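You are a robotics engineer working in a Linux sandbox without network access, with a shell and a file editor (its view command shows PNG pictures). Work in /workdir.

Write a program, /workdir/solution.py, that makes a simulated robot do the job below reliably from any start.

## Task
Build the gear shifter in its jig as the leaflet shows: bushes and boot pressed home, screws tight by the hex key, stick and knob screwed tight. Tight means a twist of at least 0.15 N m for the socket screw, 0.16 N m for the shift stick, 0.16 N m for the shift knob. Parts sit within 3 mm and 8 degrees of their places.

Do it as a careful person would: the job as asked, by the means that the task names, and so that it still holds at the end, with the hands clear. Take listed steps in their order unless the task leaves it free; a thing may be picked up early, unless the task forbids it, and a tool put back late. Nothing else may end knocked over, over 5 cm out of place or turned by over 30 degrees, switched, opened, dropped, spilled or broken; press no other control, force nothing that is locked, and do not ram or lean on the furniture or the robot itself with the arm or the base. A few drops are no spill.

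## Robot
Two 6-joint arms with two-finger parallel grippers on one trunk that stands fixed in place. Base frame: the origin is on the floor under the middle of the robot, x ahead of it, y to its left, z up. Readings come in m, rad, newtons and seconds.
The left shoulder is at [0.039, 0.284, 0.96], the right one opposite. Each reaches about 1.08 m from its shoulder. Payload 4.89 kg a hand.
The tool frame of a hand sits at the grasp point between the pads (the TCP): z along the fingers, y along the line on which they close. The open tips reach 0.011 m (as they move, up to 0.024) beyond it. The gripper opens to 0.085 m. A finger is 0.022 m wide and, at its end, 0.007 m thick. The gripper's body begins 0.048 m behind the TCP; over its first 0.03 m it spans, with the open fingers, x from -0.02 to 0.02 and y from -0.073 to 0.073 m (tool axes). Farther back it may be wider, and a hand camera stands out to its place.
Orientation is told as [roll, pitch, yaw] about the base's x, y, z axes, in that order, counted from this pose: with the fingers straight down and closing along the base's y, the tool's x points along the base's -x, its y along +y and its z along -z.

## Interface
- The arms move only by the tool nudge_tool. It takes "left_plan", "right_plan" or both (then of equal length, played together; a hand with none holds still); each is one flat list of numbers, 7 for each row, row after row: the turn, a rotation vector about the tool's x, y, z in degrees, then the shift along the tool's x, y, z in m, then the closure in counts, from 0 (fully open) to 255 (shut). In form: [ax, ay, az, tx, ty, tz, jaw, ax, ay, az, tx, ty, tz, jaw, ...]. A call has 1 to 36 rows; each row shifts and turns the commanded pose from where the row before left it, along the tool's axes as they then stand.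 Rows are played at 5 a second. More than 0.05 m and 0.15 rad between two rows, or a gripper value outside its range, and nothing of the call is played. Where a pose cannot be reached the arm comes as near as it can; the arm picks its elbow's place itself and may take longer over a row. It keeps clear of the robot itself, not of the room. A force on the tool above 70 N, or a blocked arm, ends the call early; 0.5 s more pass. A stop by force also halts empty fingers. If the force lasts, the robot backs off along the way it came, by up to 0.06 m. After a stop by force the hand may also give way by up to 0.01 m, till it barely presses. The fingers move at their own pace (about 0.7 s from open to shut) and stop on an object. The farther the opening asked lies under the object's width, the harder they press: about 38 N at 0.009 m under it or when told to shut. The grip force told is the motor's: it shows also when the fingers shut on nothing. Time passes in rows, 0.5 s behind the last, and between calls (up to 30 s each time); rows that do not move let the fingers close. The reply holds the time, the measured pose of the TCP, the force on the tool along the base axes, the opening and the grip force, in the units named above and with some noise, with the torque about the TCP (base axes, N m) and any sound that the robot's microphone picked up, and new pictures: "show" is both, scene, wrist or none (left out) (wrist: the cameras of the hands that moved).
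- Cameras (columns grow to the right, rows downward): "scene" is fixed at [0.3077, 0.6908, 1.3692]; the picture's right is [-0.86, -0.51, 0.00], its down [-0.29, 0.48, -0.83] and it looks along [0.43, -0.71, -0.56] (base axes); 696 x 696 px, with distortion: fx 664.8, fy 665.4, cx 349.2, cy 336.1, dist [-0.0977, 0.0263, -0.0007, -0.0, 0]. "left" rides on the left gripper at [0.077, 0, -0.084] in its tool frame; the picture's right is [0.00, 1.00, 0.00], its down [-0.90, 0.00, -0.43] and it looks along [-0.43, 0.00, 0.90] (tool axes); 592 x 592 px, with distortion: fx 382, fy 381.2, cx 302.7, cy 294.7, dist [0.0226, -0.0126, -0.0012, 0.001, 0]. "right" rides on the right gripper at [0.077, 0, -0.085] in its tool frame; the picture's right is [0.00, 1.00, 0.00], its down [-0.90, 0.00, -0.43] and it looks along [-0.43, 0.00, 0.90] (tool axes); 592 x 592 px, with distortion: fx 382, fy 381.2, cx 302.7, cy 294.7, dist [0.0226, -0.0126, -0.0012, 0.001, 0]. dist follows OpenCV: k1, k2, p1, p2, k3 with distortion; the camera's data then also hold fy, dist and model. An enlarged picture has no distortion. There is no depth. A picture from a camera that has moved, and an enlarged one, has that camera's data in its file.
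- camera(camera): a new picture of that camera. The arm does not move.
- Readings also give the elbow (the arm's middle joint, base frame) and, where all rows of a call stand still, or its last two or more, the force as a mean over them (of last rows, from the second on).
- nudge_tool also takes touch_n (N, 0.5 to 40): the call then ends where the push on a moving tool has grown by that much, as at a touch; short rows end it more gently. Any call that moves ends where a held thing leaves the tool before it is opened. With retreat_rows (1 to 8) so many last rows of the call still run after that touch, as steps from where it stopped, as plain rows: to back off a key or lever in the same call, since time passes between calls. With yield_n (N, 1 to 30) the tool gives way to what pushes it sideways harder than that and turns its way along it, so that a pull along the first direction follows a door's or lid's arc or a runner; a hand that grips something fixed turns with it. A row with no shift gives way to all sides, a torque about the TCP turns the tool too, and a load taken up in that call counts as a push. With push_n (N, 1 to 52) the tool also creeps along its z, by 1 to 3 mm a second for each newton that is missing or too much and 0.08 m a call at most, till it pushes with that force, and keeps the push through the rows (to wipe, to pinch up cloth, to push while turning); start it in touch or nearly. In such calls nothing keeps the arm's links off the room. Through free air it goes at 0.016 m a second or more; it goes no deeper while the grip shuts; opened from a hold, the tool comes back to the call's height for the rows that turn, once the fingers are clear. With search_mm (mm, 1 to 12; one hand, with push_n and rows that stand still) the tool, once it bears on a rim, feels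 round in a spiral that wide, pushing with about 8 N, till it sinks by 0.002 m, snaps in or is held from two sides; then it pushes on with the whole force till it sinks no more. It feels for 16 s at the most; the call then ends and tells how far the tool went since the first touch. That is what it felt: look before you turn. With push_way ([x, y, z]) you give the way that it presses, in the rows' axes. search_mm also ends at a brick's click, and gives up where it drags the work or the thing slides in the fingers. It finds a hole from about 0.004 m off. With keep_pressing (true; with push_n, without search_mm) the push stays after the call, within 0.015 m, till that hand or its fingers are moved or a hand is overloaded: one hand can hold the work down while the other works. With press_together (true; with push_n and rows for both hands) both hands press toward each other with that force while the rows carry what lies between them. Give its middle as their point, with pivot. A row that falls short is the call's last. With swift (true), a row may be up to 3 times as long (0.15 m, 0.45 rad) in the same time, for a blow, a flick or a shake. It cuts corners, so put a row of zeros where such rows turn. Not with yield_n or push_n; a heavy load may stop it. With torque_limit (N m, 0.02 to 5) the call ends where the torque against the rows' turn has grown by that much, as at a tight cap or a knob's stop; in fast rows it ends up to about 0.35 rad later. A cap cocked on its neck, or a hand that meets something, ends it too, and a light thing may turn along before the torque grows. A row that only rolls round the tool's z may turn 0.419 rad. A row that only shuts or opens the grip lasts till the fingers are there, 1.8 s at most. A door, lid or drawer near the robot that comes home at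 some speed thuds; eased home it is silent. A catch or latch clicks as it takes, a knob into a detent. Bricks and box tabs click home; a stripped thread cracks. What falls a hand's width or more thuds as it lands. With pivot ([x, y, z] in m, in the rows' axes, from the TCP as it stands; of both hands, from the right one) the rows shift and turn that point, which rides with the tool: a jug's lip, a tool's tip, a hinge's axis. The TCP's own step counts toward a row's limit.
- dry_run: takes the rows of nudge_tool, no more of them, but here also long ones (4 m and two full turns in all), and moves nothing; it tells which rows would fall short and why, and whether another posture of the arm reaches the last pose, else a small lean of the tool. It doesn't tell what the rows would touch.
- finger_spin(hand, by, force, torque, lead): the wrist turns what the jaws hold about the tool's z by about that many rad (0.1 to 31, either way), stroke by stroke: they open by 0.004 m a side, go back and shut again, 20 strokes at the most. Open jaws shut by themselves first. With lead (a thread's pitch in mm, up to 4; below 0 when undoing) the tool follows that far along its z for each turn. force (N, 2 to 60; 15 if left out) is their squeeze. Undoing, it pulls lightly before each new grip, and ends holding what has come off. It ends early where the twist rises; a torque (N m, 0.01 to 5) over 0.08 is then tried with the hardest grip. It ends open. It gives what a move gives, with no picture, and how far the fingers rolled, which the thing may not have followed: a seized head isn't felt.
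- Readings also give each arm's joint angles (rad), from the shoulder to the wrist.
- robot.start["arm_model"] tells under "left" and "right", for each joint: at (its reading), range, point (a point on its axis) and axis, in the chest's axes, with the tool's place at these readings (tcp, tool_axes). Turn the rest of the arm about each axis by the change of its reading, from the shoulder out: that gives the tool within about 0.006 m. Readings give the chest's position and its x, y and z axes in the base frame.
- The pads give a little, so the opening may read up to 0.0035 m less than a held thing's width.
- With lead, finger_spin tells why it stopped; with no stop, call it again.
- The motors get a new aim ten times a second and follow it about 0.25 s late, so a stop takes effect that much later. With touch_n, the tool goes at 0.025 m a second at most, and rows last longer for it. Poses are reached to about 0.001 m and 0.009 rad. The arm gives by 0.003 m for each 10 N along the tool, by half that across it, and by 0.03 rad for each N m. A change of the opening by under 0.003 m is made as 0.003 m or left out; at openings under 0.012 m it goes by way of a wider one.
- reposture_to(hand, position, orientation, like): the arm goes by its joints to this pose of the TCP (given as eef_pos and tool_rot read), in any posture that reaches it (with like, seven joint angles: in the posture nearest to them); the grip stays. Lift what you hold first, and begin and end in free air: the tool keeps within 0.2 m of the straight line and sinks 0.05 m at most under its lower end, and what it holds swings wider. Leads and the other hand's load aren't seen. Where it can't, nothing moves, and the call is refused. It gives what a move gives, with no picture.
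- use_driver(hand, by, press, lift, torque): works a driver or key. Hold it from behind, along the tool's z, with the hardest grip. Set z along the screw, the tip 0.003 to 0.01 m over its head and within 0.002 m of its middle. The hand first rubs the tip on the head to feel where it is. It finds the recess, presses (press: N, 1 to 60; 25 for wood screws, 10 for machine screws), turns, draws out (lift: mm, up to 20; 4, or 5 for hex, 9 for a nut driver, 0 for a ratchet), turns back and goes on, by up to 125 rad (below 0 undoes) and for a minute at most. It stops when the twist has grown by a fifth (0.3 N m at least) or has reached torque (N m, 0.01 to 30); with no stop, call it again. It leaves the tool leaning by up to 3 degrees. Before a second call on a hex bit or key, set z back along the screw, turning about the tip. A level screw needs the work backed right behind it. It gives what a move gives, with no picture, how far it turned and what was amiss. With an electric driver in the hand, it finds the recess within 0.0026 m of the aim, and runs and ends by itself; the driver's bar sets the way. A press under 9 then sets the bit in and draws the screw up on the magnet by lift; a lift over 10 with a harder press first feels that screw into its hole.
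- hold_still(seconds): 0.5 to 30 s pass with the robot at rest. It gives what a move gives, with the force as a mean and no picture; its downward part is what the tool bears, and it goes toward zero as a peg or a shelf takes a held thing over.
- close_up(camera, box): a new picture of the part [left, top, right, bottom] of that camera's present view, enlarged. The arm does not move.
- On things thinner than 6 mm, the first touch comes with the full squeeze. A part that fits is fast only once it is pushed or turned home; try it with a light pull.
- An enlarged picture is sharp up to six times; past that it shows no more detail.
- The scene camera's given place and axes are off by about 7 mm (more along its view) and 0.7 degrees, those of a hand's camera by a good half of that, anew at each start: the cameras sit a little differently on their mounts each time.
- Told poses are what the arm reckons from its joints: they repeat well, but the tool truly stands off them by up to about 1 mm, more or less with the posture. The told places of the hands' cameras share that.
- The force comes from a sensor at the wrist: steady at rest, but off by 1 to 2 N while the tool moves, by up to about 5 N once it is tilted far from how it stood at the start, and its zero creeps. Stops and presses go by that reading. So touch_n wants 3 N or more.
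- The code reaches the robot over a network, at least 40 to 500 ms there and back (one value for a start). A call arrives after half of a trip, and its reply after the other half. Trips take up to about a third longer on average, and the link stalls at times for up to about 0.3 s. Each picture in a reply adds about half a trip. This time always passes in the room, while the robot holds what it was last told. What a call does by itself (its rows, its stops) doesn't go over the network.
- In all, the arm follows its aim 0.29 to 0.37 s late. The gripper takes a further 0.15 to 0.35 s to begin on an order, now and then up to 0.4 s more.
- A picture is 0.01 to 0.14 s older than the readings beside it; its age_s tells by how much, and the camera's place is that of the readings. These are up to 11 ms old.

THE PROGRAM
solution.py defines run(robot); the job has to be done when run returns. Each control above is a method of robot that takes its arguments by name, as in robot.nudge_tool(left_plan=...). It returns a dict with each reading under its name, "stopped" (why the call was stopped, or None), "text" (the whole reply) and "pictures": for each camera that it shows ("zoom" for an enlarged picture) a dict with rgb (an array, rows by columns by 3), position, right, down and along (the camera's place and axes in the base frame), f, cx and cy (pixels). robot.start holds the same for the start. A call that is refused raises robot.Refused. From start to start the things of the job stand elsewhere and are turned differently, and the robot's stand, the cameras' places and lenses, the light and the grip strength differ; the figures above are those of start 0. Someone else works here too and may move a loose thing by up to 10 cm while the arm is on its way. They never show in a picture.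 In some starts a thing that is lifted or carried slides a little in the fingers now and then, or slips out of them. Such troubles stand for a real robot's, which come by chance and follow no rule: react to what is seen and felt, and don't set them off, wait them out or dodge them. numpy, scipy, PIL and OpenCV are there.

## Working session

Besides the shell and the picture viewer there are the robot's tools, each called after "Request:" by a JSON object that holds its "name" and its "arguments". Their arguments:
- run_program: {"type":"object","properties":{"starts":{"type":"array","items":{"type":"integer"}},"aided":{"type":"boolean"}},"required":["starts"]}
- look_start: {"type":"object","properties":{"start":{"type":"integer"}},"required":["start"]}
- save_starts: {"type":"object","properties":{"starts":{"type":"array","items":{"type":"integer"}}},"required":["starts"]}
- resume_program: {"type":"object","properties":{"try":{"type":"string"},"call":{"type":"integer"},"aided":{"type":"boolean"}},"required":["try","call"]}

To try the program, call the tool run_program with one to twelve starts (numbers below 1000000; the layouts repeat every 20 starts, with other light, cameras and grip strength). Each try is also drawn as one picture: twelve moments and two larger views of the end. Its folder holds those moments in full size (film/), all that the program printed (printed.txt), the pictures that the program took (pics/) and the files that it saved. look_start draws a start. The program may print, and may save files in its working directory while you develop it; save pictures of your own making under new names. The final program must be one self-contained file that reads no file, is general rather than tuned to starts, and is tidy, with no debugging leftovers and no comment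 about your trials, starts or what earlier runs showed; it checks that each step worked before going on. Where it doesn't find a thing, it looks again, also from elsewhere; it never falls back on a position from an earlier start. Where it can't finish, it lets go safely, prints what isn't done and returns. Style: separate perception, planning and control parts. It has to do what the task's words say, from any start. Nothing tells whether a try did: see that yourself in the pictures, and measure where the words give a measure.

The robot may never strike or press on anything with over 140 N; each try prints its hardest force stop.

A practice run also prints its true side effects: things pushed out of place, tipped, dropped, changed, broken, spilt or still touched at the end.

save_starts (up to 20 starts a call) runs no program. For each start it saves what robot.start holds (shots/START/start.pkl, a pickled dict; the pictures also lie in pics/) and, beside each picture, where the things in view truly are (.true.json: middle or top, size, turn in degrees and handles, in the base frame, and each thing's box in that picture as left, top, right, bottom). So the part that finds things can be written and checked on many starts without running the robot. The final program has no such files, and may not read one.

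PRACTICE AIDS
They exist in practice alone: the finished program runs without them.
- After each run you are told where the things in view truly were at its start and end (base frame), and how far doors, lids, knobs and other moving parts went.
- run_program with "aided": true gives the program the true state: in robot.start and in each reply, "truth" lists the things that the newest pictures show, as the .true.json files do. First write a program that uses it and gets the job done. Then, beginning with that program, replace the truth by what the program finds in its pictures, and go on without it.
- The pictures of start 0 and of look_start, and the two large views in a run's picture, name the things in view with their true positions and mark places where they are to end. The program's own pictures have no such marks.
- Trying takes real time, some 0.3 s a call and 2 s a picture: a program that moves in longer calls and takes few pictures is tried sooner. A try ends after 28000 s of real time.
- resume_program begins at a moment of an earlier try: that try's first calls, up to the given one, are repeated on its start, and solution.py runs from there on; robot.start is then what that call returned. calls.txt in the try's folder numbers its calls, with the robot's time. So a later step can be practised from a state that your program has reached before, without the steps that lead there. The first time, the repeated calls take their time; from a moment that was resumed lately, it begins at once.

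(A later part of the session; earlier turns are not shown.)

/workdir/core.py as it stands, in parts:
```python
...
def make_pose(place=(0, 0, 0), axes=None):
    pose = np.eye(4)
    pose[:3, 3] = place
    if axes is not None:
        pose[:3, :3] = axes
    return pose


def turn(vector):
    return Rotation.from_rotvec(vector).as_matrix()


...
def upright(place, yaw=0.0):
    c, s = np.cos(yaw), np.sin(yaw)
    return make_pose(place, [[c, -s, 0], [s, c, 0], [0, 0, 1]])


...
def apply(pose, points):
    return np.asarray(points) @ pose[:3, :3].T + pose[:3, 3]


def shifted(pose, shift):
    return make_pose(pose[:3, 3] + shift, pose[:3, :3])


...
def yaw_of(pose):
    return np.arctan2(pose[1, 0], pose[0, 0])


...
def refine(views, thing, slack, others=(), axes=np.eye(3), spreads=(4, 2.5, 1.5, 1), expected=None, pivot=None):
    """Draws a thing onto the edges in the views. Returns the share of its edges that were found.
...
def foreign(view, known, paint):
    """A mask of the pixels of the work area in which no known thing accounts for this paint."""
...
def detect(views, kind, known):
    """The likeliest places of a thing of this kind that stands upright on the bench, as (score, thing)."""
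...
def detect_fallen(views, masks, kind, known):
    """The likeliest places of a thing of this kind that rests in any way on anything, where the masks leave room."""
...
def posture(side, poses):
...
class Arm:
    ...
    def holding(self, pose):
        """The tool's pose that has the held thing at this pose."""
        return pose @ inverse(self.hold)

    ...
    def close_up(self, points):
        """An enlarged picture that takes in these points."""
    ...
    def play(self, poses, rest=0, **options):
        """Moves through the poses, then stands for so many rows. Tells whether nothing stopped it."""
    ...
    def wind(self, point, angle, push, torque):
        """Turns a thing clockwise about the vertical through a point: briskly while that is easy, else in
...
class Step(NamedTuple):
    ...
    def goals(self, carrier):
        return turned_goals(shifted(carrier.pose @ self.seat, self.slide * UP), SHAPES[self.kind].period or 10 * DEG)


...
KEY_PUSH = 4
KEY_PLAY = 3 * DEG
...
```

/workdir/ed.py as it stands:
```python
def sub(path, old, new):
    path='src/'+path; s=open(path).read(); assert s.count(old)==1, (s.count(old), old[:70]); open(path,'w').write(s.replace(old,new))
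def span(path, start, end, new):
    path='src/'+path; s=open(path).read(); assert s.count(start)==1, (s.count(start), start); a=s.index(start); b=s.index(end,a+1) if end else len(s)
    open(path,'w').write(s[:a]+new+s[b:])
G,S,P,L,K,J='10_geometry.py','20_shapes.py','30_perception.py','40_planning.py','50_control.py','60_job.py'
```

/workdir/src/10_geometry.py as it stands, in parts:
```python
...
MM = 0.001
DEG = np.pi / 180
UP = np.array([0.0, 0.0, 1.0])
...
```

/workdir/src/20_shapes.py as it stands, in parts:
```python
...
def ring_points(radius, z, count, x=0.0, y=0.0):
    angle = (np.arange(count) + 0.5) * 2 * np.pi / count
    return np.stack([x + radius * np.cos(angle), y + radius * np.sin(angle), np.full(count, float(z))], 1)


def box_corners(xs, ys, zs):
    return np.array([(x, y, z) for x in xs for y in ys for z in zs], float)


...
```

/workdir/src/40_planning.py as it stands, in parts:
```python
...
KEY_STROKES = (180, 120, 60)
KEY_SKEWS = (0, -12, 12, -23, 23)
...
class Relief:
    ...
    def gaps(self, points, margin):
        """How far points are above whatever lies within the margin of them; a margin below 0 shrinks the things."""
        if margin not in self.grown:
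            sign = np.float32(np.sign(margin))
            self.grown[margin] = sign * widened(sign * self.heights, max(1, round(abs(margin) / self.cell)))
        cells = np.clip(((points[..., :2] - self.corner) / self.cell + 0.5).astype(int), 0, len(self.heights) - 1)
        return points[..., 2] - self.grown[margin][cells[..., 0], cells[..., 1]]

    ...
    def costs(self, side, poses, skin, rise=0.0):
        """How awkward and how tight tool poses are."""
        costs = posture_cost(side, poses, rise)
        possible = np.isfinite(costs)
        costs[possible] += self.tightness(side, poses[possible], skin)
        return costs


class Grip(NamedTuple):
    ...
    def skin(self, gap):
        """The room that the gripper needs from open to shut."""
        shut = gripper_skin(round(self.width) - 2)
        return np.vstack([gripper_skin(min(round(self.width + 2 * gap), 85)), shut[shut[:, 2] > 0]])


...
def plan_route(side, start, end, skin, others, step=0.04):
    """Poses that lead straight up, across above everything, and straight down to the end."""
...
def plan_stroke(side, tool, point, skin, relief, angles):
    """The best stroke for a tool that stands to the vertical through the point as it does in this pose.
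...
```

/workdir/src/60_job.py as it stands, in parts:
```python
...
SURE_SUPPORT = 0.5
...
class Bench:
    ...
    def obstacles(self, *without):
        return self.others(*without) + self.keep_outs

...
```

```bash
cd /workdir; cat build.sh; cat solution.py; awk 'length>125 {print FILENAME": "FNR": "length}' src/*.py; ./build.sh; python smoke.py; wc -l core.py
```

```text
#!/bin/sh
cd /workdir; cat src/*.py > core.py; python3 -m py_compile core.py
import sys; sys.path.insert(0,'/workdir')
import dev, core as C
def run(robot): C.run(dev.start(robot))
src/20_shapes.py: 145: 135
src/30_perception.py: 385: 126
src/30_perception.py: 450: 131
src/30_perception.py: 479: 133
src/40_planning.py: 159: 130
src/40_planning.py: 162: 126
src/40_planning.py: 335: 127
src/40_planning.py: 393: 127
src/40_planning.py: 409: 126
src/40_planning.py: 491: 131
src/40_planning.py: 493: 131
src/50_control.py: 266: 126
src/60_job.py: 235: 135
src/60_job.py: 239: 136
src/60_job.py: 328: 134
src/60_job.py: 733: 130
src/60_job.py: 751: 140
undefined self top
unknown attrs {'_replace', 'SPACING'}
long lines [(241, 135), (935, 131), (964, 133), (1636, 131), (1638, 131), (2198, 135), (2202, 136), (2291, 134), (2714, 140)]
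2753 core.py
```

```bash
cd /workdir; cat dev.py; cat lg.sh; nproc; free -g
```

```text
"""dev harness: logs calls and fits"""
import resource, sys, time, pickle, os, traceback
import numpy as np, cv2
from PIL import Image
import core as C
from dv import draw, fmt
np.set_printoptions(precision=2,suppress=True,linewidth=200)
CAP=[3400]
class Cap(Exception): pass
class Rec:
    def __init__(s,robot,n0=0): s.r=robot; s.start=robot.start; s.Refused=robot.Refused; s.n=n0; s.t=0; s.truth=None; s.last=None
    def __getattr__(s,name):
        def f(**kw):
            if s.t>CAP[0]: raise Cap()
            r=getattr(s.r,name)(**kw); s.n+=1; s.last=r
            s.t=r.get('time_s',s.t)
            if r.get('truth'): s.truth=r['truth']
            side='left' if ('left_plan' in kw or kw.get('hand')=='left') else 'right'
            if name in('camera','close_up'): print('  #%d %s %s'%(s.n,name,kw.get('camera')))
            else:
                plan=kw.get(side+'_plan'); o={k:v for k,v in kw.items() if not k.endswith('_plan')}
                d=''
                if plan is not None:
                    p=np.reshape(plan,(-1,7)); d='%dr j%d'%(len(p),p[-1,6])
                txt=r.get('text','')
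                extra=' | '.join(l for l in txt.split('\n') if not any(l.startswith(k) for k in('left_','right_','time_s','chest','left joints','right joints')) and l.strip())
                print('  #%d t%.1f %s %s %s -> %s %s F%s T%s o%.1f g%.0f %s'%(s.n,s.t,side[0].upper(),d or name,o or '',(np.array(r[side+'_eef_pos'])*1000).round(1),np.degrees(r[side+'_tool_rot']).round(1),np.round(r[side+'_contact_force'],1),np.round(r[side+'_wrist_torque'],2),r[side+'_opening']*1000,r[side+'_grip_force'],extra[:400]))
            return r
        return f
REC=[None]
def start(robot,overlays=True,n0=0):
    sys.stdout=open('log.txt','w',buffering=1)
    r=Rec(robot,n0); REC[0]=r
    orig=C.refine
    def refine(views,thing,*a,**k):
        before=thing.pose
        s=orig(views,thing,*a,**k)
        print('    fit %s %.2f %s moved %s'%(thing.kind,s,fmt(thing.pose),((C.apply(thing.pose,thing.shape.middle)-C.apply(before,thing.shape.middle))*1000).round(2)))
        if overlays:
            os.makedirs('ov',exist_ok=True)
            others=k.get('others',a[1] if len(a)>1 else ())
            v=views[-1]
            if not hasattr(v,'img'): v.img=v.rgb.copy(); v.n=r.n; v.k=len(os.listdir('ov'))
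            draw(v,[thing],others,img=v.img,col=(255,0,255) if thing.kind=='jig' else (0,255,0))
            Image.fromarray(v.img).save('ov/%04d_%03d.jpg'%(v.n,v.k),quality=92)
        return s
    C.refine=refine
    for name in ('plan_transfer','plan_key_grasp'):
        def wrapped(thing,*a,_f=getattr(C,name),**k):
            p=_f(thing,*a,**k)
            print('    plan',thing.kind,p and '%s %.1f w%.0f gap%.1f %s'%(p.side,p.cost,p.grip.width,p.gap,np.degrees(C.tool_angles(p.pick)).round()))
            return p
        setattr(C,name,wrapped)
    def spy(owner,name,tell):
        f=getattr(owner,name)
        def g(*a,**k):
            out=f(*a,**k); print('  >',name,tell(out,*a,**k)); return out
        setattr(owner,name,g)
    spy(C,'fit_height',lambda o,v,t,*a:'%s %.1f score %.2f'%(t.kind,o[0]*1000,o[1]))
    spy(C,'fit_resting',lambda o,v,t,*a:'%s %.2f mid %s tilt %.0f'%(t.kind,o,(t.middle*1000).round(1),C.tilt_of(t.pose)/C.DEG))
    tell=lambda o:['%.2f %s %.0f'%(s,(t.middle*1000).round(),C.tilt_of(t.pose)/C.DEG) for s,t in o[:4]]
    spy(C,'detect',lambda o,v,k,kn:'%s False %s'%(k,tell(o)))
    f=C.detect_fallen
    def fallen(v,m,k,kn,_f=f):
        o=_f(v,m,k,kn); print('  > detect %s True %s'%(k,tell(o))); return o
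    C.detect_fallen=fallen
    spy(C,'plan_shove',lambda o,t,*a:o and '%s %s %s from %s'%(t.kind,o.side,(o.way*1000).round(),(o.start[:3,3]*1000).round()))
    spy(C.Builder,'dip_key',lambda o,s,arm,t,y,aside,d:'%s depth %.1f lean %.1f tips at %.1f'%('gauge' if aside else 'set',o*1000,np.degrees(C.tool_angles(arm.pose)[1]),1000*C.apply(C.inverse(arm.hold),arm.grip.skin(0))[:,2].min()))
    spy(C.Builder,'lower',lambda o,s,arm,g:'%s %.1f'%(arm.load.kind,o*1000))
    spy(C.Builder,'work_in',lambda o,s,arm,g:'%s %.1f'%(arm.load.kind,o*1000))
    spy(C.Builder,'press',lambda o,s,t,f:'%s %.1f snaps %d'%(t.kind,o*1000,s.snaps()))
    spy(C.Thread,'run_down',lambda o,s,t,seat,a:'%s turned %.0f left %.1f'%(t.kind,a/C.DEG,s.left(t,seat)*1000))
    spy(C.Arm,'wind',lambda o,s,*a:'turned %.0f twist %.2f zero %s'%(o[0]/C.DEG,o[1],s.zero.at(s.told[:3,2]).round(2)))
    spy(C,'plan_twirl',lambda o,*a:o and '%s c%.1f gap%.1f %.0f %s'%(o.side,o.cost,o.gap,o.stroke.angle/C.DEG,np.degrees(C.tool_angles(o.stroke.start)).round()))
    persist=C.Builder.persist
    def logged(job,task):
        def once():
            try: return task()
            except C.Trouble:
                print(''.join(traceback.format_exc().splitlines(True)[-7:])); raise
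        persist(job,once)
        save(job,'s%02d'%(25-len(job.undone)),what=job.undone[0])
    C.Builder.persist=logged
    return r
def save(job,name,**extra):
    robot=job.arms['left'].robot
    for a in job.arms.values(): a.robot=None
    shifts,job.eyes.shifts=job.eyes.shifts,None; first=job.eyes.first_views
    if not os.path.exists('first.pkl'): pickle.dump(first,open('first.pkl','wb'))
    job.eyes.first_views=[]
    pickle.dump((job,robot.n,extra),open(name+'.pkl','wb'))
    job.eyes.shifts=shifts; job.eyes.first_views=first
    for a in job.arms.values(): a.robot=robot
    print('== saved',name,extra,'at call',robot.n,'t %.0f cpu %.0f rss %d clock %s'%(robot.t,time.process_time(),resource.getrusage(0).ru_maxrss//1024,time.strftime('%H:%M')))
def load(path,robot):
    job,n,extra=pickle.load(open(path,'rb'))
    robot.n=n
    for a in job.arms.values():
        a.__dict__.setdefault('zero',C.Zero()); a.__dict__.setdefault('snaps',0)
        if not hasattr(a,'optics'): a.optics=C.Optics(); a.optics.correction=a.correction
        a.robot=robot; a.note(robot.start)
        if a.grip: a.grip=C.Grip(*a.grip)
    for t in job.bench.obstacles(): t.shape=C.SHAPES[t.kind]
    job.eyes.shifts=C.itertools.cycle(C.OVERVIEW_SHIFTS[1:]+C.OVERVIEW_SHIFTS[:1])
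    if not job.eyes.first_views:
        job.eyes.first_views=pickle.load(open(os.path.dirname(path)+'/first.pkl','rb'))
        for v,(side,*_) in zip(job.eyes.first_views,C.SURVEY_PLACES): v.optics=job.arms[side].optics
    job.__dict__.setdefault('undone',['x']); job.bench.__dict__.setdefault('missing',[]); job.eyes.__dict__.setdefault('overviews',1)
    return job
#!/bin/sh
# lg.sh run [from-pattern] : compact log
awk -v p="$2" 'p==""||$0~p{f=1} f' runs/$1/log.txt | sed -e 's/joints allow a turn about the tool.s z of: \[[^]]*\]//' -e 's/the force on the tool changed by as much as was asked.*/TOUCH/' -e 's/ (right hand)//;s/ (left hand)//' -e 's/  */ /g' -e 's/\[ /[/g' -e "s/'push_way': \[[^]]*\]/way/" | cut -c1-${W:-230}
2
               total        used        free      shared  buff/cache   available
Mem:               3           0           3           0           0           3
Swap:              0           0           0
```

```bash
cd /workdir; cp core.py core_before_wrap.py; awk 'length>125 {print FILENAME":"FNR":"$0}' src/*.py
```

```text
src/20_shapes.py:145:        points = np.vstack([np.linspace(low, high, int(np.abs(high - low).max() / (7 * MM)) + 2).reshape(-1, 3) for low, high in ends])
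src/30_perception.py:385:    if thing.kind == "pin" and thing.fallen and thing.pose[0, 2] > 0:    # its ends are alike; the near one is the handier top
src/30_perception.py:450:        support = refine([view], key, (0.1, 0.2, 0.03, 0.6, 0.6, 0.5), others, expected[:3, :3], (6, 4, 2.5, 1.5, 1), pivot=handle)
src/30_perception.py:479:        fine, coarse = (cv2.morphologyEx(grey, cv2.MORPH_CLOSE, np.ones((int(size / pixel) | 1,) * 2)) for size in (3 * MM, 14 * MM))
src/40_planning.py:159:    """Ways to hold a thing, as (cost, the tool's pose in the thing's axes). The fingers close along its y axis or by its ends."""
src/40_planning.py:162:        return [(abs(x) / 8 + 3 / beyond, make_pose(np.array([x, tip - beyond, grip.width / 2]) * MM, turn([90 * DEG, 0, 0])))
src/40_planning.py:335:    poses = np.array([pose] + [shifted(pose, way) for radius in (4, 8, 12, 16, 20) for way in ring_points(radius * MM, 0, 16)])
src/40_planning.py:393:    angles, costs = zip(*((skew + 180 * half, abs(skew) / 8 + half * half_turn_cost) for half in (0, 1) for skew in KEY_SKEWS))
src/40_planning.py:409:            strokes = [plan_stroke(side, upright(head) @ grasp, head, grip.skin(0), at_screws, KEY_STROKES) for head in heads]
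src/40_planning.py:491:                there, pushed = relief.costs(side, make_pose(length * way) @ starts, skin, 30 * MM), body + (length - 5 * MM) * way
src/40_planning.py:493:                if np.isinf(costs.min()) or relief.gaps(pushed, -2 * MM).min() < min(relief.gaps(body, -2 * MM).min(), 0) - 2 * MM:
src/50_control.py:266:            return self.play(plan_route(self.side, self.pose, goal, self.skin(), self.bench.obstacles(self.load), step), rest)
src/60_job.py:235:            finds = detect(views, kind, known)[:1] + detect_fallen(views, [foreign(view, known, paint) for view in views], kind, known)
src/60_job.py:239:            if len(tried) < 4 and fits[-1][0] < SURE_SUPPORT and all(np.linalg.norm(thing.middle - place) > 20 * MM for place in tried):
src/60_job.py:328:        view = arm.close_up(np.vstack([target.top + box_corners((-15, 15), (-15, 15), (-12, 0)) * MM, apply(key.pose, 30 * MM * UP)]))
src/60_job.py:733:            turned, twist = arm.wind(screw.top, stroke.angle + KEY_PLAY, KEY_PUSH, thread.torque) if depth > -1.2 * MM else (0, 0)
src/60_job.py:751:        yaw = yaw_of(goals[(skews + (costs if np.isfinite(costs.min()) else 100 * posture(arm.side, arm.holding(goals)).stretch)).argmin()])
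```

```bash
cd /workdir; cat > e_wrap.py <<'EOF'
from ed import *
sub(S,"""        points = np.vstack([np.linspace(low, high, int(np.abs(high - low).max() / (7 * MM)) + 2).reshape(-1, 3) for low, high in ends])""",
"""        points = np.vstack([np.linspace(low, high, int(np.abs(high - low).max() / (7 * MM)) + 2).reshape(-1, 3)
                            for low, high in ends])""")
sub(P,"# its ends are alike; the near one is the handier top","# its ends are alike: take the near one as its top")
sub(P,"""        support = refine([view], key, (0.1, 0.2, 0.03, 0.6, 0.6, 0.5), others, expected[:3, :3], (6, 4, 2.5, 1.5, 1), pivot=handle)""",
"""        support = refine([view], key, (0.1, 0.2, 0.03, 0.6, 0.6, 0.5), others, expected[:3, :3], (6, 4, 2.5, 1.5, 1),
                         pivot=handle)""")
sub(P,"""        fine, coarse = (cv2.morphologyEx(grey, cv2.MORPH_CLOSE, np.ones((int(size / pixel) | 1,) * 2)) for size in (3 * MM, 14 * MM))""",
"""        fine, coarse = (cv2.morphologyEx(grey, cv2.MORPH_CLOSE, np.ones((int(size / pixel) | 1,) * 2))
                        for size in (3 * MM, 14 * MM))""")
sub(L,'''"""Ways to hold a thing, as (cost, the tool's pose in the thing's axes). The fingers close along its y axis or by its ends."""''',
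'''"""Ways to hold a thing, as (cost, the tool's pose in the thing's axes), closing along its y axis or by its ends."""''')
sub(L,"""        return [(abs(x) / 8 + 3 / beyond, make_pose(np.array([x, tip - beyond, grip.width / 2]) * MM, turn([90 * DEG, 0, 0])))""",
"""        return [(abs(x) / 8 + 3 / beyond,
                 make_pose(np.array([x, tip - beyond, grip.width / 2]) * MM, turn([90 * DEG, 0, 0])))""")
sub(L,"""    poses = np.array([pose] + [shifted(pose, way) for radius in (4, 8, 12, 16, 20) for way in ring_points(radius * MM, 0, 16)])""",
"""    poses = np.array([pose] + [shifted(pose, way)
                               for radius in (4, 8, 12, 16, 20) for way in ring_points(radius * MM, 0, 16)])""")
sub(L,"""    angles, costs = zip(*((skew + 180 * half, abs(skew) / 8 + half * half_turn_cost) for half in (0, 1) for skew in KEY_SKEWS))""",
"""    angles, costs = zip(*((skew + 180 * half, abs(skew) / 8 + half * half_turn_cost)
                          for half in (0, 1) for skew in KEY_SKEWS))""")
sub(L,"""            strokes = [plan_stroke(side, upright(head) @ grasp, head, grip.skin(0), at_screws, KEY_STROKES) for head in heads]""",
"""            strokes = [plan_stroke(side, upright(head) @ grasp, head, grip.skin(0), at_screws, KEY_STROKES)
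                       for head in heads]""")
sub(L,"""                there, pushed = relief.costs(side, make_pose(length * way) @ starts, skin, 30 * MM), body + (length - 5 * MM) * way""",
"""                there = relief.costs(side, make_pose(length * way) @ starts, skin, 30 * MM)
                pushed = body + (length - 5 * MM) * way""")
sub(L,"""                if np.isinf(costs.min()) or relief.gaps(pushed, -2 * MM).min() < min(relief.gaps(body, -2 * MM).min(), 0) - 2 * MM:""",
"""                if np.isinf(costs.min()):
                    break
                if relief.gaps(pushed, -2 * MM).min() < min(relief.gaps(body, -2 * MM).min(), 0) - 2 * MM:""")
sub(K,"""            return self.play(plan_route(self.side, self.pose, goal, self.skin(), self.bench.obstacles(self.load), step), rest)""",
"""            route = plan_route(self.side, self.pose, goal, self.skin(), self.bench.obstacles(self.load), step)
            return self.play(route, rest)""")
sub(J,"""            finds = detect(views, kind, known)[:1] + detect_fallen(views, [foreign(view, known, paint) for view in views], kind, known)""",
"""            finds = detect(views, kind, known)[:1]
            finds += detect_fallen(views, [foreign(view, known, paint) for view in views], kind, known)""")
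sub(J,"""            if len(tried) < 4 and fits[-1][0] < SURE_SUPPORT and all(np.linalg.norm(thing.middle - place) > 20 * MM for place in tried):""",
"""            fresh = all(np.linalg.norm(thing.middle - place) > 20 * MM for place in tried)
            if fresh and len(tried) < 4 and fits[-1][0] < SURE_SUPPORT:""")
sub(J,"""        view = arm.close_up(np.vstack([target.top + box_corners((-15, 15), (-15, 15), (-12, 0)) * MM, apply(key.pose, 30 * MM * UP)]))""",
"""        around = target.top + box_corners((-15, 15), (-15, 15), (-12, 0)) * MM
        view = arm.close_up(np.vstack([around, apply(key.pose, 30 * MM * UP)]))""")
EOF
sed -n 488,497p src/40_planning.py; sed -n 232,242p src/60_job.py; sed -n 726,756p src/60_job.py
```

```text
            costs = with_it.costs(side, poses, skin, 30 * MM)
            starts, costs = poses[costs.argsort()[:30]], np.sort(costs)[:30]
            for length in np.arange(10, 160, 10) * MM:
                there, pushed = relief.costs(side, make_pose(length * way) @ starts, skin, 30 * MM), body + (length - 5 * MM) * way
                costs = np.maximum(costs, there)
                if np.isinf(costs.min()) or relief.gaps(pushed, -2 * MM).min() < min(relief.gaps(body, -2 * MM).min(), 0) - 2 * MM:
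                    break
                cramped = sum(relief.gaps(pushed, room * MM).min() < -2 * MM for room in (8, 16, 24, 32))
                totals = 0.3 * costs + there + 3 * cramped + 25 * length
                if length > 25 * MM and totals.min() < (best.cost if best else np.inf):
            masks = [foreign(view, moved, paint) & changed(view, before) for view, before in zip(views, earlier)]
            finds = [find for find in detect_fallen(views, masks, kind, known) if find[0] > LEAST_SCORE / 2]
        else:
            finds = detect(views, kind, known)[:1] + detect_fallen(views, [foreign(view, known, paint) for view in views], kind, known)
            finds = [find for find in finds if find[0] > LEAST_SCORE]
        tried, fits = [], [(SEEN_SUPPORT, None)]
        for thing in best_first(finds):
            if len(tried) < 4 and fits[-1][0] < SURE_SUPPORT and all(np.linalg.norm(thing.middle - place) > 20 * MM for place in tried):
                tried.append(thing.middle)
                fits.append((self.inspect(thing), thing))
                self.bench.forget(thing)
        for _ in range(15):
            if trust <= 0:
                (arm, stroke), trust = self.ready_key(screws), 3
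                yaw = yaw_of(stroke.start @ arm.hold)
            depth = self.dip_key(arm, screw, yaw, 0.0, SOCKET_DEPTH + 2.5 * MM)
            if depth > SOCKET_DEPTH / 2:
                arm.hold = arm.hold @ make_pose((depth - SOCKET_DEPTH) * UP)
            turned, twist = arm.wind(screw.top, stroke.angle + KEY_PLAY, KEY_PUSH, thread.torque) if depth > -1.2 * MM else (0, 0)
            entered = arm.load.pose[2, 3] < screw.top[2] - SOCKET_DEPTH / 2
            arm.draw_out(screw.top, SOCKET_DEPTH + 3 * MM)
            twist -= arm.false_twist(screw.top)
            thread.run_down(screw, steps[0].seat, turned)
            if entered and twist >= thread.sure:
                if thread.left(screw, steps[0].seat) > thread.travel / 2:
                    raise Trouble("a screw binds before it is home")
                return
            trust = trust - 1 if entered else 0
        raise Trouble("a screw doesn't get tight")

    def return_key(self, arm):
        """Tries to put the key, which is held by its handle, back into its hole in the holder."""
        key, holder = arm.load, self.bench.holder
        seat = holder.pose @ KEY_RETURN.seat
        bore, (goals, skews) = Thing("bore", seat), key_turns(seat, 10.0)
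        costs = Relief(self.bench.obstacles(key), bore.top).costs(arm.side, arm.holding(goals), arm.grip.skin(3.5), 40 * MM)
        yaw = yaw_of(goals[(skews + (costs if np.isfinite(costs.min()) else 100 * posture(arm.side, arm.holding(goals)).stretch)).argmin()])
        for attempt in range(8):
            if attempt % 2 == 0:
                self.gauge_key(arm, bore, yaw)
            if self.dip_key(arm, bore, yaw, 0.0, 7 * MM) > 2.5 * MM:
                arm.feel_to(shifted(arm.aim, (seat[2, 3] - key.pose[2, 3] - 3 * MM) * UP), 2 * MM)
```

```bash
cd /workdir; cat >> e_wrap.py <<'EOF'
sub(J,"""            turned, twist = arm.wind(screw.top, stroke.angle + KEY_PLAY, KEY_PUSH, thread.torque) if depth > -1.2 * MM else (0, 0)""",
"""            turned, twist = 0.0, 0.0
            if depth > -1.2 * MM:
                turned, twist = arm.wind(screw.top, stroke.angle + KEY_PLAY, KEY_PUSH, thread.torque)""")
sub(J,"""        yaw = yaw_of(goals[(skews + (costs if np.isfinite(costs.min()) else 100 * posture(arm.side, arm.holding(goals)).stretch)).argmin()])""",
"""        if np.isinf(costs.min()):
            costs = 100 * posture(arm.side, arm.holding(goals)).stretch
        yaw = yaw_of(goals[(skews + costs).argmin()])""")
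EOF
python e_wrap.py; ./build.sh; python smoke.py; diff core.py core_before_wrap.py | wc -l; awk 'length>125' core.py; grep -n "route\b" src/50_control.py | head -20
```

```text
undefined self top
unknown attrs {'SPACING', '_replace'}
long lines []
86
266:            route = plan_route(self.side, self.pose, goal, self.skin(), self.bench.obstacles(self.load), step)
267:            return self.play(route, rest)
```

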